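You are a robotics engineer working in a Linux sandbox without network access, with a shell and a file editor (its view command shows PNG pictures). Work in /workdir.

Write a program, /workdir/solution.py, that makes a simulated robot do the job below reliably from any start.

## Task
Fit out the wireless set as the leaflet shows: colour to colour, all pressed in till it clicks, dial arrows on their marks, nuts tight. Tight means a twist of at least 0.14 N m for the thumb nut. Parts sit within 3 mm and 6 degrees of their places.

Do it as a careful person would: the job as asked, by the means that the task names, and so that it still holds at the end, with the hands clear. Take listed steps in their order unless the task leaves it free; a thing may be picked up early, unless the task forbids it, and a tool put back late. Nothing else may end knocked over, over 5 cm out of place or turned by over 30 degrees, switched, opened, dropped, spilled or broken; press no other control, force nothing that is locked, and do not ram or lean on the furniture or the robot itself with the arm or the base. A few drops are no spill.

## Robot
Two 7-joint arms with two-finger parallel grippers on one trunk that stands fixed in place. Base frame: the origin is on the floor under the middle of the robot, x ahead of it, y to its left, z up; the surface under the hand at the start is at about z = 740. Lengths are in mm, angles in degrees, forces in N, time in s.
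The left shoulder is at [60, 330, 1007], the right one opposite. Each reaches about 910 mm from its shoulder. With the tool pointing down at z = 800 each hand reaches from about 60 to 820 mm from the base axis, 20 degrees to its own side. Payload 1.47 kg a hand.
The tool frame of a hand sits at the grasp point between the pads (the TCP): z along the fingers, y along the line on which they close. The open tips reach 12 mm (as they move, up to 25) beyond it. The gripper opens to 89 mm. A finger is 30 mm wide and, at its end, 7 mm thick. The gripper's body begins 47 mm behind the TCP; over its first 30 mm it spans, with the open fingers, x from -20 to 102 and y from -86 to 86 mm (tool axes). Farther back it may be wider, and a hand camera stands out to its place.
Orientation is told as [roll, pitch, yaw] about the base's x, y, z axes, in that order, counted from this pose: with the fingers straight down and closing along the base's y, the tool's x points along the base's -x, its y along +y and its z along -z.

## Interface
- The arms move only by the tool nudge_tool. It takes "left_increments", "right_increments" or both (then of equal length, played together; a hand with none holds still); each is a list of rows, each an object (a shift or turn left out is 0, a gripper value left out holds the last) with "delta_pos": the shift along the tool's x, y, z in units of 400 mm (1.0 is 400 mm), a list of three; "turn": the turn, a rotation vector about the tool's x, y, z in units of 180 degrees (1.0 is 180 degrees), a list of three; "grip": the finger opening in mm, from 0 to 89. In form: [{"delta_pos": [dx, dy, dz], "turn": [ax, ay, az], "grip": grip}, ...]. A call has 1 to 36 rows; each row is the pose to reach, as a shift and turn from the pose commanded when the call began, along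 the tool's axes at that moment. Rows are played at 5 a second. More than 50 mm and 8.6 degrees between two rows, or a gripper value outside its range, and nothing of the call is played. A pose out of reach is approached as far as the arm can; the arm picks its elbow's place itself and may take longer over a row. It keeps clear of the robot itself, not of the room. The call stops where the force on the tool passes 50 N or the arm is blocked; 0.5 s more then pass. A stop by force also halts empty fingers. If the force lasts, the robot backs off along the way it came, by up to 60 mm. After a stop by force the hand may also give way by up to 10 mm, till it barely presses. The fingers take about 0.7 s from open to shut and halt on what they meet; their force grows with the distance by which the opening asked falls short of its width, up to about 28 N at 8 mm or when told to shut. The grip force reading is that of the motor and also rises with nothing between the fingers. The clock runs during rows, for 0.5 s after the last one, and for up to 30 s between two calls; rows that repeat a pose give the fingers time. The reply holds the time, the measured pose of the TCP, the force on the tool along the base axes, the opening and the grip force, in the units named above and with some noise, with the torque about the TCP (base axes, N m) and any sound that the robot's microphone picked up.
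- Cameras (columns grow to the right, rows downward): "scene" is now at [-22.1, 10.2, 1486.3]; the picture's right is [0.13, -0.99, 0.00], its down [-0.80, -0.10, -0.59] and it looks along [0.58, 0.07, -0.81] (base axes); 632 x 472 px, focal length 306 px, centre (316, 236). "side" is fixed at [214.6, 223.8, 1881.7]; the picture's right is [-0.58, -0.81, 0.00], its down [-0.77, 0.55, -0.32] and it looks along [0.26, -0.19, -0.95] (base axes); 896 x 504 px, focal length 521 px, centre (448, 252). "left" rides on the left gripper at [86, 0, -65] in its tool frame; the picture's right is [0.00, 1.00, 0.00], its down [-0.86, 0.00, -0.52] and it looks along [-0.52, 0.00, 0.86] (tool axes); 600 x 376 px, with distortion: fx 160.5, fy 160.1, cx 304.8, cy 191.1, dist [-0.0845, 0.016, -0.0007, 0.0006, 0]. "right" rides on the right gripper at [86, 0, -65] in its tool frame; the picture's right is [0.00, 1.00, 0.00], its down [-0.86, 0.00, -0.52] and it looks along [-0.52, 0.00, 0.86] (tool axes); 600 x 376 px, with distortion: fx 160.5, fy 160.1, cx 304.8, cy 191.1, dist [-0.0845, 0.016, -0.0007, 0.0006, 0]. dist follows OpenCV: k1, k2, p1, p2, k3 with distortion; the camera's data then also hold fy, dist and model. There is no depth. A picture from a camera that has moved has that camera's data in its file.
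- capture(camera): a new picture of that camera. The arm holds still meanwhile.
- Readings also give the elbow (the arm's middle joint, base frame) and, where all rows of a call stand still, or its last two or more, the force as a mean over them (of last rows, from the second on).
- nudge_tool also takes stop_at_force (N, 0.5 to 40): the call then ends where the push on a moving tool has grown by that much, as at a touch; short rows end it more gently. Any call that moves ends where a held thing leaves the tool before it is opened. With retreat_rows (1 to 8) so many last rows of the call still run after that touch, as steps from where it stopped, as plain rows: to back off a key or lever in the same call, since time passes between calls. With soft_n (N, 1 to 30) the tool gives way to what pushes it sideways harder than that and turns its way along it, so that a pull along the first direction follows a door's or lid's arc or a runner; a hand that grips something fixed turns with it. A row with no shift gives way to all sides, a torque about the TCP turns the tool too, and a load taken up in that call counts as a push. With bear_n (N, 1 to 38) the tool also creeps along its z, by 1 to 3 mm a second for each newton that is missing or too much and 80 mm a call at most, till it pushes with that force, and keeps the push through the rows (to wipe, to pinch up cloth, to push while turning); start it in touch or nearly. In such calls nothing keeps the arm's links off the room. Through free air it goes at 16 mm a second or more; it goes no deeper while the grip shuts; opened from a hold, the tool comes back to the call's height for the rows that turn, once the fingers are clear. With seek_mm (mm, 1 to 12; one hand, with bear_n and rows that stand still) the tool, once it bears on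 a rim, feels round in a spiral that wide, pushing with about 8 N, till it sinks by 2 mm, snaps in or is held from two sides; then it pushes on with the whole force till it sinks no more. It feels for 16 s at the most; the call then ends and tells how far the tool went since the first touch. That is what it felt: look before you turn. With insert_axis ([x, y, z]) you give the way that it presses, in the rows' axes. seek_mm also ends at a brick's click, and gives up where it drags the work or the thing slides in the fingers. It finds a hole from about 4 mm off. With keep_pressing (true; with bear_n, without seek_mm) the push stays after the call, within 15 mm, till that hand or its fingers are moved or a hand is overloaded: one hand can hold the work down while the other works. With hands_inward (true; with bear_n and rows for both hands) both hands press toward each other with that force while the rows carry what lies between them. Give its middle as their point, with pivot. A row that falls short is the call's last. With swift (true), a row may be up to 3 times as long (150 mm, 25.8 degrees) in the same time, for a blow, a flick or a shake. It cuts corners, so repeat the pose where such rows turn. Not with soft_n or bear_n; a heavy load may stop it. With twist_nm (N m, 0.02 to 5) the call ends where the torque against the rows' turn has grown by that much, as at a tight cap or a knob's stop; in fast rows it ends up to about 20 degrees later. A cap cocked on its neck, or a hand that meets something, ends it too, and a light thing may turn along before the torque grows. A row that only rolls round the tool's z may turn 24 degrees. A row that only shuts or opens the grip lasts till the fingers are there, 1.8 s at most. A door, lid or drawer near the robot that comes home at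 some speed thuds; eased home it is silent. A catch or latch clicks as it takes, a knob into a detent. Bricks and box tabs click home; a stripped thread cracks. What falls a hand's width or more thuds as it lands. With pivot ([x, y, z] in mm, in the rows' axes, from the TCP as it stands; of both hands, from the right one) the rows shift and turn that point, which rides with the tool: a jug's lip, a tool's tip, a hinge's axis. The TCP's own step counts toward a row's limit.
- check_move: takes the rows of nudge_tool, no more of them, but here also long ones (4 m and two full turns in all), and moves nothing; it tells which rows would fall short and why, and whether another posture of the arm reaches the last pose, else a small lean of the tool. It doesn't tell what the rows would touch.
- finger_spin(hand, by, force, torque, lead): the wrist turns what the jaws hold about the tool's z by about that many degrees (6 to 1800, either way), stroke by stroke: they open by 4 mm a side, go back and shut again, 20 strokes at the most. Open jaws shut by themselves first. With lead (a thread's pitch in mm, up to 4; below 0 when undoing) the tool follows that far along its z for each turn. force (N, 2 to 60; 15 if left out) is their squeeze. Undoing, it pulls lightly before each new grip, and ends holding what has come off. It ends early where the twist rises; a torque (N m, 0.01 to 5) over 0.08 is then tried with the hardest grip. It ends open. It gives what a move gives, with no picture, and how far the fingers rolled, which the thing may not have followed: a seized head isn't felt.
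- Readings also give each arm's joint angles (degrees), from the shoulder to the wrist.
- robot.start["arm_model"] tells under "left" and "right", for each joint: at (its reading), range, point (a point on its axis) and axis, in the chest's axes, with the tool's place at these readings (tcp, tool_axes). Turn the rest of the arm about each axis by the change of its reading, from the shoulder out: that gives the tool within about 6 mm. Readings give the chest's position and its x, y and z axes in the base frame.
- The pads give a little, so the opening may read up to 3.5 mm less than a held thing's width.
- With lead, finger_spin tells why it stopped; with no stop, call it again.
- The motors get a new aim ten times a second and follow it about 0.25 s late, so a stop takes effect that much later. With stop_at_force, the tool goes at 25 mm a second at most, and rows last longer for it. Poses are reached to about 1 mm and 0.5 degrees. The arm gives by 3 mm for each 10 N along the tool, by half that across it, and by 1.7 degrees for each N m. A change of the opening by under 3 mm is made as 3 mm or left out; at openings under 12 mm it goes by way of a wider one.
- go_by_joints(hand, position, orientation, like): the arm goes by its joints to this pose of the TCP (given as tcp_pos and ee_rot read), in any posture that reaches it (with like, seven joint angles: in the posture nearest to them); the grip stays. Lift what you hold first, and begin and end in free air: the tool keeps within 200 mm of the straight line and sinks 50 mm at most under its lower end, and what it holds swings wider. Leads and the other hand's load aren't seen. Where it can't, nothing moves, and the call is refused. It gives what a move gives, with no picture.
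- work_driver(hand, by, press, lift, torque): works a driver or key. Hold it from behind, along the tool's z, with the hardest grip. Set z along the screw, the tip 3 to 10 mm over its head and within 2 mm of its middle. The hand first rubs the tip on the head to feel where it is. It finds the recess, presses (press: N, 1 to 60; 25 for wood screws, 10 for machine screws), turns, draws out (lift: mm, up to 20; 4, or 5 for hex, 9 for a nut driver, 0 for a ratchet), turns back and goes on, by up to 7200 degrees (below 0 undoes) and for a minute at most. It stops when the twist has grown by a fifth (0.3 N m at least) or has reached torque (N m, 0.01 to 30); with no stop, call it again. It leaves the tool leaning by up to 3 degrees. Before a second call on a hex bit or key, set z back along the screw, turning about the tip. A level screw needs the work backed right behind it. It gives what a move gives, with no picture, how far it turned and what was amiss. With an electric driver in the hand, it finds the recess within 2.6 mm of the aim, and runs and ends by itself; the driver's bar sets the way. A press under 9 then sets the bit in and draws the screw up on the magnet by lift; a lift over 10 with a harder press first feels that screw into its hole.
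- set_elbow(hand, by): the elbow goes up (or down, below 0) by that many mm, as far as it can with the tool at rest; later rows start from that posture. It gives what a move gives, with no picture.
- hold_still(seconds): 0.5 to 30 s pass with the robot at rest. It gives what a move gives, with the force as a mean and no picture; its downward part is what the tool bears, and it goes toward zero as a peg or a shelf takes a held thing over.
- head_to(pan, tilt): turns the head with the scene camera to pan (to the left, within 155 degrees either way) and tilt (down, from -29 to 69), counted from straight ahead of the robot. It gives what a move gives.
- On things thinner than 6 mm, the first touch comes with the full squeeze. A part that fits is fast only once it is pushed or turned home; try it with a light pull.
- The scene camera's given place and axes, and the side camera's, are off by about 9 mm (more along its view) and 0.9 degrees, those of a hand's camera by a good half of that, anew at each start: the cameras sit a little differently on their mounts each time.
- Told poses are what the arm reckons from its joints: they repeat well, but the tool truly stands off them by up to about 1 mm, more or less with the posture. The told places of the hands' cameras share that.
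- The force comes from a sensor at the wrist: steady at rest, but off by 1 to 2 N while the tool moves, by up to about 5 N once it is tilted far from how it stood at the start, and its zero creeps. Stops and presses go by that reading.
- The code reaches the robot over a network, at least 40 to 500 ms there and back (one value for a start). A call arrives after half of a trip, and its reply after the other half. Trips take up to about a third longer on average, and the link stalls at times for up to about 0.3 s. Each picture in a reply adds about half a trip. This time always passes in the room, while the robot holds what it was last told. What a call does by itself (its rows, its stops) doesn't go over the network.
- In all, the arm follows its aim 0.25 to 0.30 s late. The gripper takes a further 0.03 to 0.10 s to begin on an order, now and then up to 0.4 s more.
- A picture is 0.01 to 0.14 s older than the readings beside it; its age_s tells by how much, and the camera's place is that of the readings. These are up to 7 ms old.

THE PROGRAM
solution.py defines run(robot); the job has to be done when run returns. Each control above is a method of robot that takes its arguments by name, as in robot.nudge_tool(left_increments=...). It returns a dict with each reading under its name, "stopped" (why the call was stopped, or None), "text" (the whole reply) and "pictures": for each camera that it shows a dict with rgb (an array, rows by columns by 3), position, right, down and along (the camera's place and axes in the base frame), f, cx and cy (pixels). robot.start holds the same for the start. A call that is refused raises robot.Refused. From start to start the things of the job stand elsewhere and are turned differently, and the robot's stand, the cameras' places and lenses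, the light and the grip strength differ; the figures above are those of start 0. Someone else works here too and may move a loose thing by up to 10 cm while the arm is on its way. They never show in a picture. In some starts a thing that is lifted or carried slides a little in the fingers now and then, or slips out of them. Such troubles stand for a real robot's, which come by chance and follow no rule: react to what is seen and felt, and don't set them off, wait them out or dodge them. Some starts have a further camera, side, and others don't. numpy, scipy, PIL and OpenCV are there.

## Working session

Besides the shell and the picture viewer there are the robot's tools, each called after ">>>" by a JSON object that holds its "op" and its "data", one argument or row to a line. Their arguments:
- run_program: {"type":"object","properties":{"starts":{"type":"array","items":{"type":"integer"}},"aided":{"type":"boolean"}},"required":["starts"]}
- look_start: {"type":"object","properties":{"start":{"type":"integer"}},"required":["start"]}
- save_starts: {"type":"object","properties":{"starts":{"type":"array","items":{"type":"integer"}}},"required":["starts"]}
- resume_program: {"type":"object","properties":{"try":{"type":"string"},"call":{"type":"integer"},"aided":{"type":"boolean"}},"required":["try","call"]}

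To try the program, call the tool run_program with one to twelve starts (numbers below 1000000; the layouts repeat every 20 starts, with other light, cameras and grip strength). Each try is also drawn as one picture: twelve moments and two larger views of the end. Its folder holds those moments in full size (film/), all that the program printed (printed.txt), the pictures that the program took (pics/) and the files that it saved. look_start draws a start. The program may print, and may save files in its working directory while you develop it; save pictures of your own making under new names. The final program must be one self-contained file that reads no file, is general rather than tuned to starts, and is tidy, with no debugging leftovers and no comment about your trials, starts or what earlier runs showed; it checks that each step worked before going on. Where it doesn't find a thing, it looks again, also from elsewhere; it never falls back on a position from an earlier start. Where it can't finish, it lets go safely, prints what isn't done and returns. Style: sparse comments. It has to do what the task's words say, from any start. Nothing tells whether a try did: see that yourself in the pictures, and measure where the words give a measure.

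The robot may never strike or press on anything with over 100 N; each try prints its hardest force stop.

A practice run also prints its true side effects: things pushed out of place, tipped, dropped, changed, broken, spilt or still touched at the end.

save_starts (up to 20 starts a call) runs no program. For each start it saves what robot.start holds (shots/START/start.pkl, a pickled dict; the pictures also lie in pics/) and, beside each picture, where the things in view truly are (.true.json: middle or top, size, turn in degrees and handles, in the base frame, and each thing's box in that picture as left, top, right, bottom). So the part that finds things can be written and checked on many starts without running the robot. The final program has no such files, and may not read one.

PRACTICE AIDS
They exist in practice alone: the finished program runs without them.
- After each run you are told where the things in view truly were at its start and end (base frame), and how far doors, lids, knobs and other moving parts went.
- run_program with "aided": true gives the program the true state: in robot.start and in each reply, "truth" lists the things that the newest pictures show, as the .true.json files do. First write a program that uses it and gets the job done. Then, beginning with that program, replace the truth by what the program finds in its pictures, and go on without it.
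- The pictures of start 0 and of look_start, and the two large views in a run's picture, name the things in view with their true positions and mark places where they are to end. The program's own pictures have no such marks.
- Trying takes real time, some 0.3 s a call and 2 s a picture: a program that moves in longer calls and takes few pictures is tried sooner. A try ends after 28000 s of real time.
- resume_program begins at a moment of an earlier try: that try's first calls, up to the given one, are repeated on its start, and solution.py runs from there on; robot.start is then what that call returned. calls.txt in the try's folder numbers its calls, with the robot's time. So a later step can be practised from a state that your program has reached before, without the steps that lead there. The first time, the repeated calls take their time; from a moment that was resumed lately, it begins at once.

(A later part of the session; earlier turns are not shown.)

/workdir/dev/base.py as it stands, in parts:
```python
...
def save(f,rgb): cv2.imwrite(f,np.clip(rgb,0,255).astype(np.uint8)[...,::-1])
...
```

>>> {"op": "run_program", "data": {
  "starts": [1401,1403,1406,1407,1408,1412,1413,1415,1418,1402,1414,1416]
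}}

```text
start 1401: the program ran to its end; ended at 2246 s after 1188 calls; force stops 0; side effects: none; picture: runs/029_start1401/film.png
truly, at the start (base frame, mm): wireless case middle [545.0, 130.0, 792.0], turned -90.0 degrees; copper link middle [390.0, -200.0, 766.0], turned -90.0 degrees; thumb nut middle [570.0, 607.0, 747.0], turned 147.0 degrees; thumb nut middle [481.0, 353.0, 750.0], turned 107.0 degrees; resistor cartridge middle [454.0, -255.0, 766.0], turned -90.0 degrees; small knob middle [513.0, -83.0, 752.0], turned -114.0 degrees; small knob middle [644.0, -90.0, 751.0], turned 115.0 degrees; tuning dial middle [359.0, -78.0, 760.0], turned 88.0 degrees; tuning dial middle [602.0, -326.0, 759.0], turned 112.0 degrees; red plug middle [312.0, 334.0, 747.0], turned -178.0 degrees; yellow plug middle [329.0, 163.0, 747.0], turned -94.0 degrees; blue plug middle [352.0, 277.0, 747.0], turned -100.0 degrees; green coil middle [630.0, -200.0, 792.0], turned -90.0 degrees; red coil middle [630.0, -262.0, 788.0], turned -90.0 degrees; cream coil middle [375.0, -352.0, 749.0], turned 85.0 degrees; silver valve middle [489.0, 604.0, 759.0], turned 34.0 degrees
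truly, at the end (base frame, mm): wireless case middle [545.0, 130.0, 792.0], turned -90.0 degrees; copper link middle [550.0, 6.0, 829.0], turned -90.0 degrees; thumb nut middle [550.0, 40.0, 839.0], turned 126.0 degrees; thumb nut middle [550.0, -30.0, 839.0], turned 151.0 degrees; resistor cartridge middle [550.0, 109.0, 829.0], turned 90.0 degrees; small knob middle [470.0, 175.0, 832.0], turned -60.0 degrees; small knob middle [470.0, -33.0, 832.0], turned 160.0 degrees; tuning dial middle [470.0, 105.0, 832.0], turned -91.0 degrees; tuning dial middle [470.0, 30.0, 832.0], turned -89.0 degrees; red plug middle [470.0, 295.0, 838.0], turned -145.0 degrees; yellow plug middle [470.0, 260.0, 839.0], turned 30.0 degrees; blue plug middle [470.0, 225.0, 838.0], turned -100.0 degrees; green coil middle [550.0, 285.0, 867.0], turned -91.0 degrees; red coil middle [550.0, 225.0, 863.0], turned -91.0 degrees; cream coil middle [550.0, 165.0, 860.0], turned -91.0 degrees; silver valve middle [623.0, 265.0, 865.0], turned -88.0 degrees
Setback: the link has moved
Setback: the nut was not caught

start 1403: the program ran to its end; ended at 2168 s after 1195 calls; force stops 0; side effects: none; picture: runs/029_start1403/film.png
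truly, at the start (base frame, mm): wireless case middle [643.0, 165.0, 792.0], turned -87.0 degrees; copper link middle [490.0, -150.0, 766.0], turned -90.0 degrees; thumb nut middle [676.0, 417.0, 763.0], turned -9.0 degrees; thumb nut middle [462.0, 227.0, 747.0], turned 51.0 degrees; resistor cartridge middle [553.0, -205.0, 766.0], turned -90.0 degrees; small knob middle [424.0, -12.0, 751.0], turned -48.0 degrees; small knob middle [516.0, -281.0, 751.0], turned 157.0 degrees; tuning dial middle [626.0, -164.0, 767.0], turned -62.0 degrees; tuning dial middle [680.0, -275.0, 759.0], turned -104.0 degrees; red plug middle [436.0, 517.0, 747.0], turned 162.0 degrees; yellow plug middle [419.0, 468.0, 747.0], turned -151.0 degrees; blue plug middle [434.0, 314.0, 747.0], turned -124.0 degrees; green coil middle [730.0, -150.0, 792.0], turned -90.0 degrees; red coil middle [730.0, -212.0, 788.0], turned -90.0 degrees; cream coil middle [577.0, -300.0, 749.0], turned -91.0 degrees; silver valve middle [496.0, 438.0, 775.0], turned 108.0 degrees
truly, at the end (base frame, mm): wireless case middle [643.0, 165.0, 792.0], turned -87.0 degrees; copper link middle [655.0, 41.0, 829.0], turned -87.0 degrees; thumb nut middle [656.0, 6.0, 839.0], turned -23.0 degrees; thumb nut middle [652.0, 76.0, 839.0], turned 92.0 degrees; resistor cartridge middle [649.0, 143.0, 828.0], turned -87.0 degrees; small knob middle [567.0, 207.0, 832.0], turned -17.0 degrees; small knob middle [576.0, -1.0, 832.0], turned 15.0 degrees; tuning dial middle [573.0, 62.0, 832.0], turned -87.0 degrees; tuning dial middle [570.0, 137.0, 832.0], turned -88.0 degrees; red plug middle [561.0, 327.0, 838.0], turned 112.0 degrees; yellow plug middle [563.0, 292.0, 838.0], turned 80.0 degrees; blue plug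 middle [564.0, 257.0, 838.0], turned -126.0 degrees; green coil middle [642.0, 320.0, 867.0], turned -88.0 degrees; red coil middle [644.0, 260.0, 863.0], turned -88.0 degrees; cream coil middle [647.0, 200.0, 860.0], turned -88.0 degrees; silver valve middle [724.0, 124.0, 865.0], turned -88.0 degrees
Setback: the yellow plug sits askew in the fingers

start 1406: the program ran to its end; ended at 2102 s after 1084 calls; force stops 0; side effects: none; picture: runs/029_start1406/film.png
truly, at the start (base frame, mm): wireless case middle [487.0, 92.0, 792.0], turned 88.0 degrees; copper link middle [388.0, -271.0, 766.0], turned -91.0 degrees; thumb nut middle [365.0, 458.0, 763.0], turned -121.0 degrees; thumb nut middle [313.0, 162.0, 747.0], turned 85.0 degrees; resistor cartridge middle [451.0, -327.0, 766.0], turned -91.0 degrees; small knob middle [622.0, -384.0, 751.0], turned -94.0 degrees; small knob middle [452.0, -397.0, 752.0], turned -11.0 degrees; tuning dial middle [534.0, -225.0, 767.0], turned -126.0 degrees; tuning dial middle [540.0, -409.0, 751.0], turned -114.0 degrees; red plug middle [487.0, 554.0, 747.0], turned 61.0 degrees; yellow plug middle [668.0, 76.0, 747.0], turned -77.0 degrees; blue plug middle [312.0, 374.0, 747.0], turned -168.0 degrees; green coil middle [628.0, -274.0, 792.0], turned -91.0 degrees; red coil middle [627.0, -336.0, 788.0], turned -91.0 degrees; cream coil middle [668.0, -121.0, 749.0], turned -59.0 degrees; silver valve middle [404.0, 545.0, 759.0], turned -73.0 degrees
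truly, at the end (base frame, mm): wireless case middle [486.0, 92.0, 792.0], turned 88.0 degrees; copper link middle [486.0, 218.0, 829.0], turned -92.0 degrees; thumb nut middle [485.0, 183.0, 839.0], turned -155.0 degrees; thumb nut middle [487.0, 253.0, 839.0], turned 151.0 degrees; resistor cartridge middle [482.0, 114.0, 828.0], turned -92.0 degrees; small knob middle [560.0, 45.0, 832.0], turned -63.0 degrees; small knob middle [567.0, 253.0, 832.0], turned 173.0 degrees; tuning dial middle [562.0, 115.0, 832.0], turned 88.0 degrees; tuning dial middle [565.0, 190.0, 832.0], turned 87.0 degrees; red plug middle [555.0, -75.0, 838.0], turned 87.0 degrees; yellow plug middle [557.0, -40.0, 838.0], turned 77.0 degrees; blue plug middle [558.0, -5.0, 838.0], turned 143.0 degrees; green coil middle [476.0, -62.0, 867.0], turned -93.0 degrees; red coil middle [478.0, -2.0, 863.0], turned -93.0 degrees; cream coil middle [480.0, 58.0, 860.0], turned 89.0 degrees; silver valve middle [410.0, 140.0, 865.0], turned 84.0 degrees

start 1407: the program ran to its end; ended at 5634 s after 3423 calls; force stops 0; side effects: wireless nut on the floor; picture: runs/029_start1407/film.png
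truly, at the start (base frame, mm): wireless case middle [495.0, 230.0, 792.0], turned -90.0 degrees; copper link middle [326.0, -90.0, 766.0], turned -92.0 degrees; thumb nut middle [332.0, 268.0, 747.0], turned 100.0 degrees; thumb nut middle [267.0, 347.0, 747.0], turned 120.0 degrees; resistor cartridge middle [388.0, -147.0, 766.0], turned -92.0 degrees; small knob middle [310.0, 77.0, 751.0], turned 80.0 degrees; small knob middle [409.0, -228.0, 751.0], turned -24.0 degrees; tuning dial middle [412.0, -31.0, 767.0], turned 17.0 degrees; tuning dial middle [291.0, -200.0, 762.0], turned -133.0 degrees; red plug middle [326.0, 193.0, 747.0], turned -59.0 degrees; blue plug middle [620.0, 679.0, 747.0], turned -159.0 degrees; green coil middle [566.0, -97.0, 792.0], turned -92.0 degrees; red coil middle [564.0, -159.0, 788.0], turned -92.0 degrees; cream coil middle [568.0, -35.0, 784.0], turned -92.0 degrees; silver valve middle [322.0, 672.0, 766.0], turned 124.0 degrees; blue valve middle [659.0, 219.0, 759.0], turned -167.0 degrees
truly, at the end (base frame, mm): wireless case middle [495.0, 230.0, 792.0], turned -90.0 degrees; copper link middle [500.0, 106.0, 829.0], turned -90.0 degrees; thumb nut middle [500.0, 140.0, 839.0], turned 52.0 degrees; thumb nut middle [1340.0, 16.0, 10.0], turned -83.0 degrees; resistor cartridge middle [500.0, 208.0, 828.0], turned -90.0 degrees; small knob middle [420.0, 275.0, 832.0], turned 105.0 degrees; small knob middle [420.0, 67.0, 832.0], turned 20.0 degrees; tuning dial middle [420.0, 205.0, 832.0], turned -90.0 degrees; tuning dial middle [420.0, 130.0, 832.0], turned -90.0 degrees; red plug middle [420.0, 395.0, 838.0], turned -92.0 degrees; yellow plug middle [420.0, 360.0, 838.0], turned -50.0 degrees; blue plug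 middle [420.0, 325.0, 838.0], turned -44.0 degrees; green coil middle [500.0, 385.0, 867.0], turned -90.0 degrees; red coil middle [500.0, 325.0, 863.0], turned 90.0 degrees; cream coil middle [500.0, 265.0, 860.0], turned 91.0 degrees; silver valve middle [574.0, 185.0, 865.0], turned -88.0 degrees
Setback: the link has moved
Setback: the nut slipped out
Setback: the nut was not where it had been seen
Setback: the nut was not where it had been seen
Setback: the nut was not where it had been seen
Setback: the nut was not where it had been seen
Setback: the nut was not where it had been seen
Setback: the nut was not where it had been seen
Setback: the nut was not where it had been seen
Setback: the nut was not where it had been seen
Setback: the nut was not where it had been seen
Setback: the nut was not where it had been seen
Setback: the nut was not where it had been seen
Setback: the nut was not where it had been seen
Setback: the nut was not where it had been seen
Setback: the nut was not where it had been seen
Setback: the nut was not where it had been seen
Setback: the nut was not where it had been seen
Not done: nut

start 1408: the program ran to its end; ended at 2067 s after 973 calls; force stops 0; side effects: none; picture: runs/029_start1408/film.png
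truly, at the start (base frame, mm): wireless case middle [573.0, 51.0, 792.0], turned -89.0 degrees; copper link middle [402.0, -291.0, 766.0], turned -89.0 degrees; thumb nut middle [414.0, 175.0, 747.0], turned 80.0 degrees; thumb nut middle [633.0, 409.0, 763.0], turned 69.0 degrees; resistor cartridge middle [466.0, -345.0, 766.0], turned -89.0 degrees; small knob middle [372.0, -139.0, 751.0], turned -90.0 degrees; small knob middle [649.0, -438.0, 751.0], turned 92.0 degrees; tuning dial middle [478.0, -233.0, 767.0], turned -56.0 degrees; tuning dial middle [580.0, -443.0, 751.0], turned -27.0 degrees; red plug middle [413.0, 244.0, 747.0], turned 8.0 degrees; yellow plug middle [392.0, 92.0, 747.0], turned -121.0 degrees; blue plug middle [454.0, 480.0, 747.0], turned 147.0 degrees; green coil middle [642.0, -287.0, 792.0], turned -89.0 degrees; red coil middle [643.0, -349.0, 788.0], turned -89.0 degrees; cream coil middle [641.0, -225.0, 784.0], turned -89.0 degrees; silver valve middle [539.0, 497.0, 759.0], turned 44.0 degrees
truly, at the end (base frame, mm): wireless case middle [573.0, 51.0, 792.0], turned -89.0 degrees; copper link middle [580.0, -73.0, 829.0], turned -90.0 degrees; thumb nut middle [579.0, -39.0, 839.0], turned -21.0 degrees; thumb nut middle [580.0, -109.0, 839.0], turned 71.0 degrees; resistor cartridge middle [578.0, 29.0, 828.0], turned -89.0 degrees; small knob middle [498.0, 95.0, 832.0], turned -60.0 degrees; small knob middle [500.0, -113.0, 832.0], turned 133.0 degrees; tuning dial middle [499.0, -50.0, 832.0], turned -89.0 degrees; tuning dial middle [499.0, 25.0, 832.0], turned -89.0 degrees; red plug middle [496.0, 215.0, 838.0], turned -163.0 degrees; yellow plug middle [497.0, 180.0, 838.0], turned -88.0 degrees; blue plug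 middle [497.0, 145.0, 838.0], turned -144.0 degrees; green coil middle [576.0, 206.0, 867.0], turned -91.0 degrees; red coil middle [577.0, 146.0, 863.0], turned -90.0 degrees; cream coil middle [578.0, 86.0, 860.0], turned -89.0 degrees; silver valve middle [652.0, 7.0, 865.0], turned -90.0 degrees

start 1412: the program ran to its end; ended at 2917 s after 1392 calls; force stops 0; side effects: none; picture: runs/029_start1412/film.png
truly, at the start (base frame, mm): wireless case middle [445.0, 180.0, 792.0], turned -90.0 degrees; copper link middle [299.0, -135.0, 766.0], turned -90.0 degrees; thumb nut middle [263.0, 297.0, 747.0], turned 124.0 degrees; thumb nut middle [397.0, 533.0, 763.0], turned 151.0 degrees; resistor cartridge middle [363.0, -190.0, 766.0], turned -90.0 degrees; small knob middle [396.0, -277.0, 751.0], turned 27.0 degrees; small knob middle [291.0, 92.0, 751.0], turned -69.0 degrees; tuning dial middle [443.0, -122.0, 767.0], turned -109.0 degrees; tuning dial middle [301.0, -249.0, 761.0], turned 150.0 degrees; red plug middle [545.0, 405.0, 747.0], turned 68.0 degrees; yellow plug middle [244.0, 551.0, 747.0], turned 145.0 degrees; blue plug middle [373.0, 635.0, 747.0], turned 88.0 degrees; green coil middle [539.0, -135.0, 792.0], turned -90.0 degrees; red coil middle [539.0, -197.0, 788.0], turned -90.0 degrees; cream coil middle [506.0, -308.0, 749.0], turned 155.0 degrees; silver valve middle [548.0, 663.0, 759.0], turned -1.0 degrees
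truly, at the end (base frame, mm): wireless case middle [445.0, 180.0, 792.0], turned -90.0 degrees; copper link middle [450.0, 56.0, 829.0], turned -89.0 degrees; thumb nut middle [449.0, 90.0, 839.0], turned 75.0 degrees; thumb nut middle [449.0, 20.0, 839.0], turned 56.0 degrees; resistor cartridge middle [450.0, 159.0, 829.0], turned 90.0 degrees; small knob middle [369.0, 17.0, 832.0], turned 98.0 degrees; small knob middle [370.0, 225.0, 832.0], turned 89.0 degrees; tuning dial middle [370.0, 155.0, 832.0], turned -90.0 degrees; tuning dial middle [369.0, 80.0, 832.0], turned -90.0 degrees; red plug middle [370.0, 345.0, 838.0], turned -120.0 degrees; yellow plug middle [370.0, 310.0, 838.0], turned -160.0 degrees; blue plug middle [370.0, 275.0, 838.0], turned 103.0 degrees; green coil middle [450.0, 335.0, 867.0], turned -91.0 degrees; red coil middle [450.0, 275.0, 863.0], turned -91.0 degrees; cream coil middle [450.0, 215.0, 860.0], turned -90.0 degrees; silver valve middle [522.0, 315.0, 865.0], turned -93.0 degrees
Setback: the link slipped out
Setback: there is no room for the hand

start 1413: the program ran to its end; ended at 2382 s after 1272 calls; force stops 0; side effects: none; picture: runs/029_start1413/film.png
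truly, at the start (base frame, mm): wireless case middle [619.0, 120.0, 792.0], turned -85.0 degrees; copper link middle [465.0, -229.0, 766.0], turned -93.0 degrees; thumb nut middle [491.0, 569.0, 763.0], turned -14.0 degrees; thumb nut middle [519.0, 428.0, 763.0], turned 103.0 degrees; resistor cartridge middle [526.0, -287.0, 766.0], turned -93.0 degrees; small knob middle [610.0, -323.0, 767.0], turned 22.0 degrees; small knob middle [429.0, -66.0, 751.0], turned 46.0 degrees; tuning dial middle [557.0, -208.0, 767.0], turned 10.0 degrees; tuning dial middle [466.0, -323.0, 767.0], turned 9.0 degrees; red plug middle [436.0, 90.0, 747.0], turned -56.0 degrees; yellow plug middle [749.0, 349.0, 747.0], turned -99.0 degrees; blue plug middle [450.0, 286.0, 747.0], turned 105.0 degrees; green coil middle [705.0, -240.0, 792.0], turned -93.0 degrees; red coil middle [702.0, -302.0, 788.0], turned -93.0 degrees; cream coil middle [707.0, -178.0, 784.0], turned -93.0 degrees; silver valve middle [715.0, 479.0, 775.0], turned -75.0 degrees
truly, at the end (base frame, mm): wireless case middle [619.0, 120.0, 792.0], turned -85.0 degrees; copper link middle [634.0, -5.0, 829.0], turned -85.0 degrees; thumb nut middle [638.0, -39.0, 839.0], turned -25.0 degrees; thumb nut middle [632.0, 31.0, 839.0], turned -20.0 degrees; resistor cartridge middle [626.0, 99.0, 828.0], turned -85.0 degrees; small knob middle [559.0, -49.0, 832.0], turned 62.0 degrees; small knob middle [541.0, 158.0, 832.0], turned 71.0 degrees; tuning dial middle [547.0, 88.0, 832.0], turned -85.0 degrees; tuning dial middle [553.0, 14.0, 832.0], turned -87.0 degrees; red plug middle [530.0, 278.0, 838.0], turned 137.0 degrees; yellow plug middle [533.0, 243.0, 838.0], turned 173.0 degrees; blue plug middle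 [536.0, 208.0, 838.0], turned -102.0 degrees; green coil middle [611.0, 275.0, 867.0], turned -84.0 degrees; red coil middle [616.0, 215.0, 863.0], turned -85.0 degrees; cream coil middle [621.0, 155.0, 860.0], turned -86.0 degrees; silver valve middle [685.0, 262.0, 865.0], turned -85.0 degrees
Setback: the link has moved
Setback: the blue plug sits askew in the fingers

start 1415: the program ran to its end; ended at 2366 s after 1228 calls; force stops 0; side effects: none; picture: runs/029_start1415/film.png
truly, at the start (base frame, mm): wireless case middle [595.0, 180.0, 792.0], turned -90.0 degrees; copper link middle [445.0, -136.0, 766.0], turned -92.0 degrees; thumb nut middle [543.0, 636.0, 747.0], turned 98.0 degrees; thumb nut middle [504.0, 586.0, 763.0], turned 43.0 degrees; resistor cartridge middle [507.0, -193.0, 766.0], turned -92.0 degrees; small knob middle [691.0, -75.0, 767.0], turned 44.0 degrees; small knob middle [546.0, -272.0, 751.0], turned 78.0 degrees; tuning dial middle [404.0, 76.0, 751.0], turned 173.0 degrees; tuning dial middle [664.0, -296.0, 751.0], turned 63.0 degrees; red plug middle [433.0, 188.0, 747.0], turned -55.0 degrees; yellow plug middle [372.0, 524.0, 747.0], turned -139.0 degrees; blue plug middle [581.0, 642.0, 747.0], turned -102.0 degrees; green coil middle [685.0, -144.0, 792.0], turned -92.0 degrees; red coil middle [683.0, -206.0, 788.0], turned -92.0 degrees; cream coil middle [533.0, -305.0, 749.0], turned 102.0 degrees; silver valve middle [714.0, 658.0, 759.0], turned 27.0 degrees
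truly, at the end (base frame, mm): wireless case middle [595.0, 180.0, 792.0], turned -90.0 degrees; copper link middle [600.0, 56.0, 829.0], turned 90.0 degrees; thumb nut middle [600.0, 20.0, 839.0], turned 25.0 degrees; thumb nut middle [600.0, 90.0, 839.0], turned -29.0 degrees; resistor cartridge middle [600.0, 158.0, 828.0], turned -90.0 degrees; small knob middle [520.0, 17.0, 832.0], turned 65.0 degrees; small knob middle [520.0, 225.0, 832.0], turned 169.0 degrees; tuning dial middle [520.0, 155.0, 832.0], turned -90.0 degrees; tuning dial middle [520.0, 80.0, 832.0], turned -90.0 degrees; red plug middle [520.0, 345.0, 839.0], turned 109.0 degrees; yellow plug middle [520.0, 310.0, 839.0], turned -139.0 degrees; blue plug middle [520.0, 275.0, 838.0], turned -49.0 degrees; green coil middle [600.0, 335.0, 867.0], turned -90.0 degrees; red coil middle [600.0, 275.0, 863.0], turned -90.0 degrees; cream coil middle [600.0, 215.0, 860.0], turned -90.0 degrees; silver valve middle [673.0, 135.0, 865.0], turned -93.0 degrees
Setback: the knob was not caught
Setback: the knob was not where it had been seen
Setback: the knob has moved
Setback: the left hand was stopped: stopped in row 3 (left hand): the held thing left the tool; the commanded pose is now the measured one

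start 1418: the program ran to its end; ended at 2193 s after 1038 calls; force stops 0; side effects: none; picture: runs/029_start1418/film.png
truly, at the start (base frame, mm): wireless case middle [545.0, 130.0, 792.0], turned -90.0 degrees; copper link middle [400.0, -211.0, 766.0], turned -89.0 degrees; thumb nut middle [327.0, 432.0, 747.0], turned -47.0 degrees; thumb nut middle [606.0, 337.0, 747.0], turned -157.0 degrees; resistor cartridge middle [465.0, -265.0, 766.0], turned -89.0 degrees; small knob middle [363.0, 130.0, 751.0], turned 119.0 degrees; small knob middle [323.0, -144.0, 751.0], turned -79.0 degrees; tuning dial middle [544.0, -160.0, 767.0], turned -124.0 degrees; tuning dial middle [575.0, -342.0, 751.0], turned -56.0 degrees; red plug middle [636.0, 592.0, 747.0], turned 159.0 degrees; yellow plug middle [331.0, 300.0, 747.0], turned -101.0 degrees; blue plug middle [575.0, 643.0, 747.0], turned 123.0 degrees; green coil middle [640.0, -206.0, 792.0], turned -89.0 degrees; red coil middle [641.0, -268.0, 788.0], turned -89.0 degrees; cream coil middle [639.0, -144.0, 784.0], turned -89.0 degrees; silver valve middle [411.0, 650.0, 759.0], turned -124.0 degrees
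truly, at the end (base frame, mm): wireless case middle [545.0, 130.0, 792.0], turned -90.0 degrees; copper link middle [550.0, 6.0, 829.0], turned -89.0 degrees; thumb nut middle [550.0, 40.0, 839.0], turned 39.0 degrees; thumb nut middle [550.0, -30.0, 839.0], turned 106.0 degrees; resistor cartridge middle [550.0, 107.0, 828.0], turned 90.0 degrees; small knob middle [470.0, -33.0, 832.0], turned 89.0 degrees; small knob middle [470.0, 175.0, 832.0], turned -133.0 degrees; tuning dial middle [470.0, 105.0, 832.0], turned -91.0 degrees; tuning dial middle [470.0, 30.0, 832.0], turned -88.0 degrees; red plug middle [470.0, 295.0, 838.0], turned 9.0 degrees; yellow plug middle [470.0, 260.0, 839.0], turned 154.0 degrees; blue plug middle [470.0, 225.0, 839.0], turned -135.0 degrees; green coil middle [550.0, 285.0, 867.0], turned -90.0 degrees; red coil middle [550.0, 225.0, 863.0], turned -90.0 degrees; cream coil middle [550.0, 165.0, 860.0], turned -90.0 degrees; silver valve middle [623.0, 265.0, 864.0], turned -92.0 degrees

start 1402: the program ran to its end; ended at 2422 s after 1209 calls; force stops 0; side effects: none; picture: runs/029_start1402/film.png
truly, at the start (base frame, mm): wireless case middle [493.0, 178.0, 792.0], turned 84.0 degrees; copper link middle [440.0, -150.0, 766.0], turned -90.0 degrees; thumb nut middle [464.0, 513.0, 763.0], turned -76.0 degrees; thumb nut middle [562.0, 652.0, 747.0], turned 100.0 degrees; resistor cartridge middle [503.0, -205.0, 766.0], turned -90.0 degrees; small knob middle [675.0, 73.0, 751.0], turned -100.0 degrees; small knob middle [712.0, -22.0, 751.0], turned 132.0 degrees; tuning dial middle [654.0, -295.0, 751.0], turned -18.0 degrees; tuning dial middle [568.0, -252.0, 765.0], turned 179.0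 degrees; red plug middle [695.0, 312.0, 747.0], turned 15.0 degrees; yellow plug middle [698.0, 640.0, 747.0], turned 123.0 degrees; blue plug middle [505.0, 642.0, 747.0], turned 163.0 degrees; green coil middle [680.0, -150.0, 792.0], turned -90.0 degrees; red coil middle [680.0, -212.0, 788.0], turned -90.0 degrees; cream coil middle [695.0, 162.0, 749.0], turned -53.0 degrees; silver valve middle [611.0, 656.0, 759.0], turned 147.0 degrees
truly, at the end (base frame, mm): wireless case middle [491.0, 179.0, 792.0], turned 84.0 degrees; copper link middle [499.0, 304.0, 829.0], turned -96.0 degrees; thumb nut middle [495.0, 269.0, 839.0], turned -160.0 degrees; thumb nut middle [502.0, 339.0, 839.0], turned 42.0 degrees; resistor cartridge middle [488.0, 202.0, 828.0], turned 84.0 degrees; small knob middle [582.0, 334.0, 832.0], turned -65.0 degrees; small knob middle [561.0, 127.0, 832.0], turned 150.0 degrees; tuning dial middle [568.0, 196.0, 832.0], turned 83.0 degrees; tuning dial middle [576.0, 271.0, 832.0], turned 83.0 degrees; red plug middle [549.0, 7.0, 838.0], turned 178.0 degrees; yellow plug middle [553.0, 42.0, 839.0], turned 29.0 degrees; blue plug middle [556.0, 77.0, 838.0], turned 14.0 degrees; green coil middle [470.0, 25.0, 867.0], turned -97.0 degrees; red coil middle [476.0, 85.0, 863.0], turned -97.0 degrees; cream coil middle [483.0, 145.0, 860.0], turned 84.0 degrees; silver valve middle [400.0, 53.0, 865.0], turned 87.0 degrees
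Setback: the right hand was stopped: stopped in row 3 (right hand): the held thing left the tool; the commanded pose is now the measured one

start 1414: the program ran to its end; ended at 2506 s after 1277 calls; force stops 0; side effects: none; picture: runs/029_start1414/film.png
truly, at the start (base frame, mm): wireless case middle [651.0, 172.0, 792.0], turned -90.0 degrees; copper link middle [500.0, -135.0, 766.0], turned -90.0 degrees; thumb nut middle [445.0, 584.0, 750.0], turned -146.0 degrees; thumb nut middle [518.0, 652.0, 747.0], turned -82.0 degrees; resistor cartridge middle [563.0, -190.0, 766.0], turned -90.0 degrees; small knob middle [616.0, -195.0, 767.0], turned 146.0 degrees; small knob middle [489.0, -289.0, 751.0], turned 149.0 degrees; tuning dial middle [451.0, -1.0, 751.0], turned 45.0 degrees; tuning dial middle [633.0, -86.0, 767.0], turned 144.0 degrees; red plug middle [594.0, 648.0, 747.0], turned -32.0 degrees; yellow plug middle [430.0, 511.0, 747.0], turned 153.0 degrees; blue plug middle [412.0, 600.0, 747.0], turned 91.0 degrees; green coil middle [740.0, -136.0, 792.0], turned -90.0 degrees; red coil middle [740.0, -198.0, 788.0], turned -90.0 degrees; cream coil middle [657.0, -306.0, 749.0], turned -117.0 degrees; silver valve middle [496.0, 508.0, 775.0], turned 31.0 degrees
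truly, at the end (base frame, mm): wireless case middle [651.0, 172.0, 792.0], turned -90.0 degrees; copper link middle [656.0, 48.0, 829.0], turned -89.0 degrees; thumb nut middle [656.0, 13.0, 839.0], turned -55.0 degrees; thumb nut middle [656.0, 83.0, 839.0], turned -153.0 degrees; resistor cartridge middle [656.0, 150.0, 828.0], turned -90.0 degrees; small knob middle [576.0, 9.0, 832.0], turned 159.0 degrees; small knob middle [575.0, 217.0, 832.0], turned -100.0 degrees; tuning dial middle [576.0, 147.0, 832.0], turned -89.0 degrees; tuning dial middle [576.0, 72.0, 832.0], turned -91.0 degrees; red plug middle [575.0, 337.0, 838.0], turned 88.0 degrees; yellow plug middle [575.0, 302.0, 839.0], turned 131.0 degrees; blue plug middle [575.0, 267.0, 838.0], turned 164.0 degrees; green coil middle [655.0, 328.0, 867.0], turned -90.0 degrees; red coil middle [655.0, 268.0, 863.0], turned 89.0 degrees; cream coil middle [655.0, 208.0, 860.0], turned 90.0 degrees; silver valve middle [727.0, 308.0, 865.0], turned -93.0 degrees
Setback: the cartridge was not caught
Setback: the cartridge can't be taken
Setback: the cartridge can't be taken
Setback: the cartridge can't be taken
Setback: the cartridge can't be taken
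Setback: the cartridge can't be taken
Setback: the knob was not where it had been seen
Setback: the knob has moved
Setback: out of reach

start 1416: the program ran to its end; ended at 2444 s after 1268 calls; force stops 0; side effects: none; picture: runs/029_start1416/film.png
truly, at the start (base frame, mm): wireless case middle [595.0, 80.0, 792.0], turned -90.0 degrees; copper link middle [459.0, -268.0, 766.0], turned -88.0 degrees; thumb nut middle [457.0, 543.0, 747.0], turned -137.0 degrees; thumb nut middle [445.0, 286.0, 747.0], turned 102.0 degrees; resistor cartridge middle [524.0, -321.0, 766.0], turned -88.0 degrees; small knob middle [428.0, 115.0, 751.0], turned -8.0 degrees; small knob middle [422.0, -113.0, 751.0], turned 68.0 degrees; tuning dial middle [583.0, -322.0, 767.0], turned 165.0 degrees; tuning dial middle [700.0, -391.0, 751.0], turned 123.0 degrees; red plug middle [520.0, 582.0, 747.0], turned 3.0 degrees; yellow plug middle [351.0, 242.0, 747.0], turned 125.0 degrees; blue plug middle [702.0, 569.0, 747.0], turned 35.0 degrees; green coil middle [699.0, -260.0, 792.0], turned -88.0 degrees; red coil middle [701.0, -322.0, 788.0], turned -88.0 degrees; cream coil middle [697.0, -198.0, 784.0], turned -88.0 degrees; silver valve middle [599.0, 579.0, 759.0], turned 17.0 degrees
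truly, at the end (base frame, mm): wireless case middle [595.0, 80.0, 792.0], turned -90.0 degrees; copper link middle [601.0, -44.0, 829.0], turned -90.0 degrees; thumb nut middle [600.0, -10.0, 839.0], turned -84.0 degrees; thumb nut middle [600.0, -80.0, 839.0], turned 50.0 degrees; resistor cartridge middle [600.0, 58.0, 828.0], turned -90.0 degrees; small knob middle [520.0, -83.0, 832.0], turned -30.0 degrees; small knob middle [520.0, 125.0, 832.0], turned 114.0 degrees; tuning dial middle [520.0, -20.0, 832.0], turned -91.0 degrees; tuning dial middle [520.0, 55.0, 832.0], turned -89.0 degrees; red plug middle [520.0, 245.0, 838.0], turned -13.0 degrees; yellow plug middle [520.0, 210.0, 838.0], turned -175.0 degrees; blue plug middle [520.0, 175.0, 838.0], turned 118.0 degrees; green coil middle [600.0, 235.0, 867.0], turned -91.0 degrees; red coil middle [600.0, 175.0, 863.0], turned -89.0 degrees; cream coil middle [600.0, 115.0, 860.0], turned -89.0 degrees; silver valve middle [673.0, 215.0, 864.0], turned -93.0 degrees
Setback: the blue plug slipped out
```

```bash
cd /workdir && cmp solution.py dev/solution_029.py && echo same && wc -l solution.py && ls -d runs/029_* && ls runs/029_*1401*/ && ls runs/029_*1401*/film
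```

```text
same
2642 solution.py
runs/029_start1401
runs/029_start1402
runs/029_start1403
runs/029_start1406
runs/029_start1407
runs/029_start1408
runs/029_start1412
runs/029_start1413
runs/029_start1414
runs/029_start1415
runs/029_start1416
runs/029_start1418
calls.txt
film
film.png
pics
printed.txt
solution.py
00_0s.png
01_79s.png
02_116s.png
03_199s.png
04_277s.png
05_530s.png
06_726s.png
07_1133s.png
08_1322s.png
09_1629s.png
10_1905s.png
11_2246s.png
```

```bash
cd /workdir && python - <<'E'
import glob,os
from PIL import Image, ImageDraw
ds=sorted(glob.glob('runs/029_*'))
print(Image.open(sorted(glob.glob(ds[0]+'/film/*'))[-1]).size, Image.open(ds[0]+'/film.png').size)
for k in range(2):
    M=Image.new('RGB',(1920,960))
    for i,d in enumerate(ds[6*k:6*k+6]):
        f=sorted(glob.glob(d+'/film/*'))[-1]
        im=Image.open(f).convert('RGB').crop((150,90,470,330)).resize((640,480),Image.LANCZOS)
        ImageDraw.Draw(im).text((5,5),d[-4:],fill=(255,255,0))
        M.paste(im,((i%3)*640,(i//3)*480))
    M.save(f'v/end{k}.png')
E
```

```text
(640, 400) (1280, 1000)
```

View /workdir/v/end0.png

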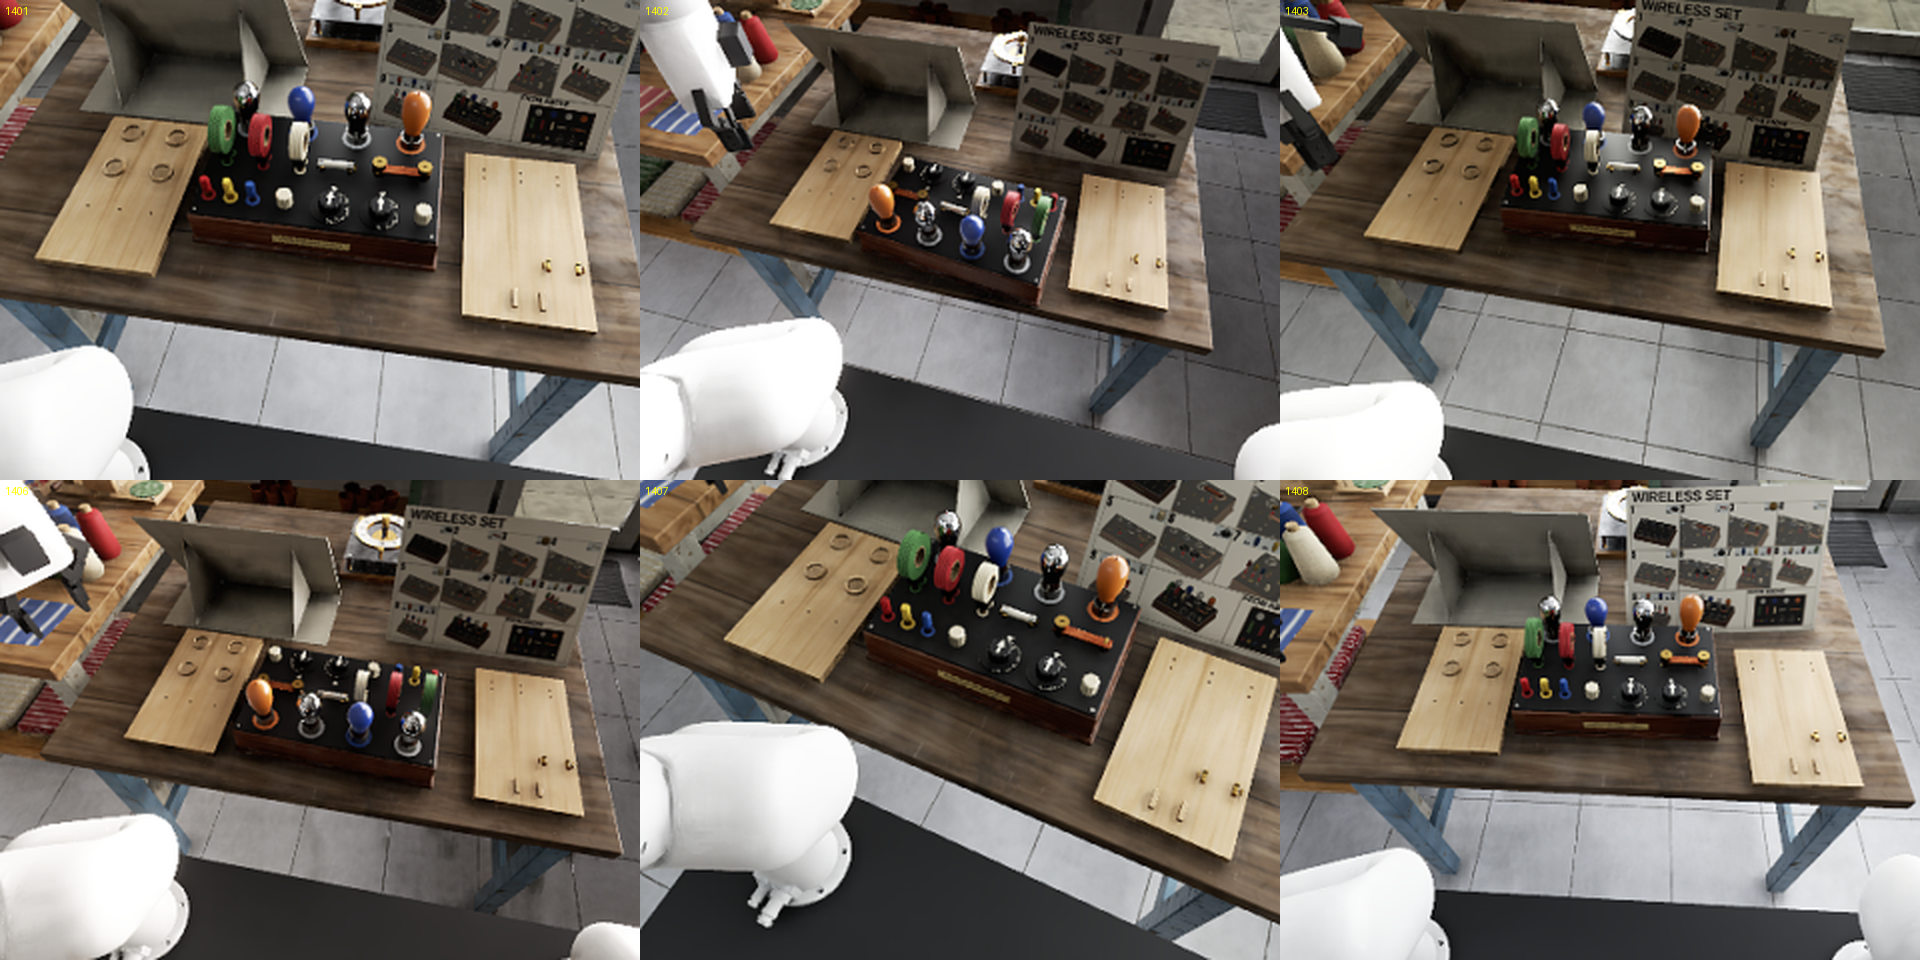

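View /workdir/v/end1.png

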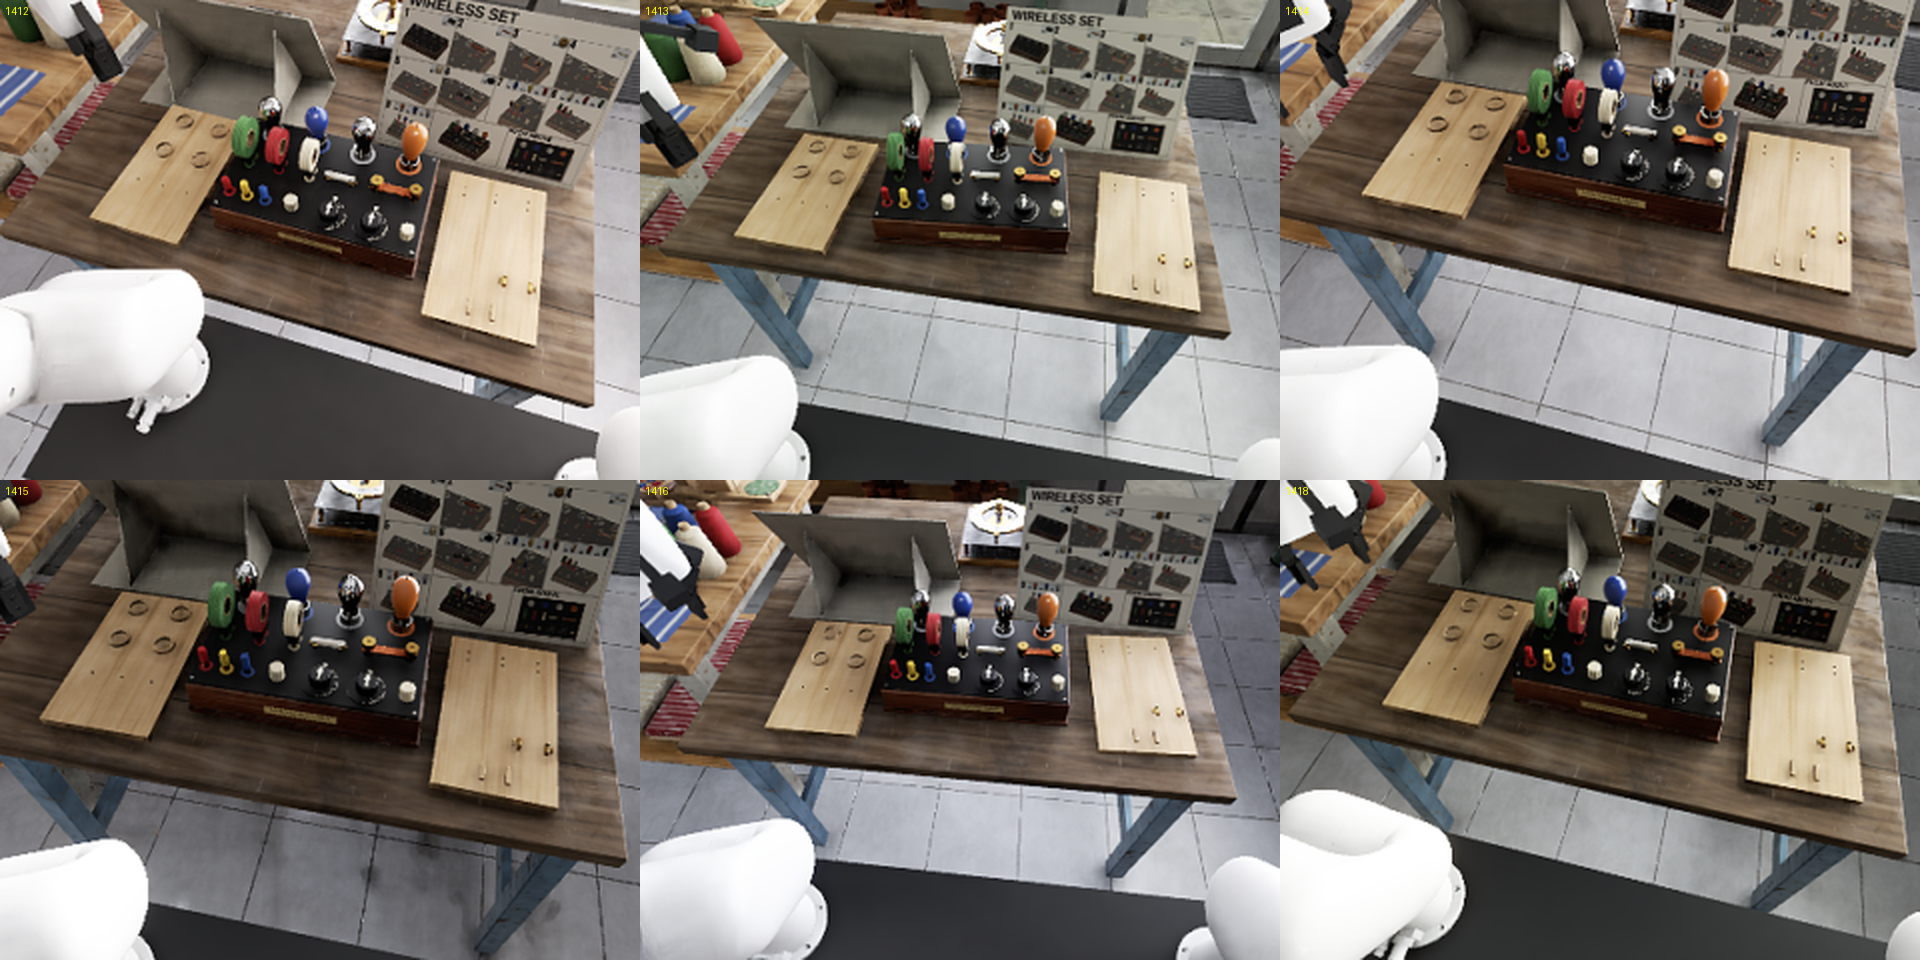

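```bash
cd /workdir && python -m py_compile solution.py && echo compiled; grep -nE "^import|^from" solution.py; echo ---; grep -nE "open\(|imwrite|imread|pickle|np\.save|np\.load|truth|\.save\(|DEBUG|TODO|log\(" solution.py | head -20; echo --- prints; grep -n "print(" solution.py; echo --- comments; grep -n "#" solution.py | head -60; echo; grep -niE "start [0-9]|trial|earlier run|tried|run 0" solution.py | head; python -m pyflakes solution.py 2>&1 | head
```

```text
compiled
2:import itertools
3:from contextlib import suppress
4:from copy import copy
5:from dataclasses import dataclass, field
6:from functools import cached_property
8:import cv2
9:import numpy as np
10:from scipy import ndimage
11:from scipy.optimize import least_squares
12:from scipy.sparse.csgraph import dijkstra
13:from scipy.spatial.transform import Rotation
---
274:    red, green, blue = np.moveaxis(np.log(rgb + np.float32(10)), -1, 0)
1456:    return contact, 1.5 * np.log(np.maximum(1, 14 / total)) + np.abs(dot(contact, across)) / total / 20
--- prints
2603:                print("Setback:", trouble)
2639:        print("Gave up:", trouble)
2642:            print("Not done:", seat.kind.name)
--- comments
24:# ---------------------------------------------------------------- geometry
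107:# ---------------------------------------------------------------- arm kinematics
172:# ---------------------------------------------------------------- solids
260:# ---------------------------------------------------------------- cameras
262:# hue and its leeway (degrees), least and most saturation, least and most lightness; all against plain steel
349:        tint = 0.22 * np.clip(-light, 0, 0.7) * ramp(0.012 - 0.8 * a - 0.6 * b, 0.03)  # wood colours cream in the shade
360:# ---------------------------------------------------------------- the set
371:# paint, x, y, radius and level of the disc on the panel, radius and top of the post on it
506:# ---------------------------------------------------------------- shapes
621:    top, collar = (-18.2, "none") if paint == "mirror" else (-20.6, paint)  # a mirror makes the base look longer
643:# ---------------------------------------------------------------- fitting shapes to pictures
740:# ---------------------------------------------------------------- the work place
885:# ---------------------------------------------------------------- finding the parts
1119:# ---------------------------------------------------------------- the arms
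1405:# ---------------------------------------------------------------- grasps
1537:# ---------------------------------------------------------------- planning
1731:# ---------------------------------------------------------------- looking
2096:# ---------------------------------------------------------------- handling
2357:# ---------------------------------------------------------------- the job

2362:    def feel_in(self, arm, seat, home, trial, last):
2366:        arm.bear(12 if seat.snaps else 10, 3 + min(trial, 2))
2369:        entered = -6 < above < seat.snug and aside < 3.8 + 0.6 * trial
2435:        for trial, slide in enumerate(slides):
2436:            if trial and not slide:
2444:            entered = self.key_in(arm, seat, home) if kind.sort == "valve" else self.feel_in(arm, seat, home, trial, trial + 1 == len(slides))
python3.13: No module named pyflakes
```

```bash
cd /workdir && for d in runs/029_*; do echo "== $d"; cmp -s $d/solution.py solution.py && echo "(same program)"; cat $d/printed.txt; done
```

```text
== runs/029_start1401
(same program)
Setback: the link has moved
Setback: the nut was not caught
== runs/029_start1402
(same program)
Setback: the right hand was stopped: stopped in row 3 (right hand): the held thing left the tool; the commanded pose is now the measured one
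== runs/029_start1403
(same program)
Setback: the yellow plug sits askew in the fingers
== runs/029_start1406
(same program)
== runs/029_start1407
(same program)
Setback: the link has moved
Setback: the nut slipped out
Setback: the nut was not where it had been seen
Setback: the nut was not where it had been seen
Setback: the nut was not where it had been seen
Setback: the nut was not where it had been seen
Setback: the nut was not where it had been seen
Setback: the nut was not where it had been seen
Setback: the nut was not where it had been seen
Setback: the nut was not where it had been seen
Setback: the nut was not where it had been seen
Setback: the nut was not where it had been seen
Setback: the nut was not where it had been seen
Setback: the nut was not where it had been seen
Setback: the nut was not where it had been seen
Setback: the nut was not where it had been seen
Setback: the nut was not where it had been seen
Setback: the nut was not where it had been seen
Not done: nut
== runs/029_start1408
(same program)
== runs/029_start1412
(same program)
Setback: the link slipped out
Setback: there is no room for the hand
== runs/029_start1413
(same program)
Setback: the link has moved
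Setback: the blue plug sits askew in the fingers
== runs/029_start1414
(same program)
Setback: the cartridge was not caught
Setback: the cartridge can't be taken
Setback: the cartridge can't be taken
Setback: the cartridge can't be taken
Setback: the cartridge can't be taken
Setback: the cartridge can't be taken
Setback: the knob was not where it had been seen
Setback: the knob has moved
Setback: out of reach
== runs/029_start1415
(same program)
Setback: the knob was not caught
Setback: the knob was not where it had been seen
Setback: the knob has moved
Setback: the left hand was stopped: stopped in row 3 (left hand): the held thing left the tool; the commanded pose is now the measured one
== runs/029_start1416
(same program)
Setback: the blue plug slipped out
== runs/029_start1418
(same program)
```

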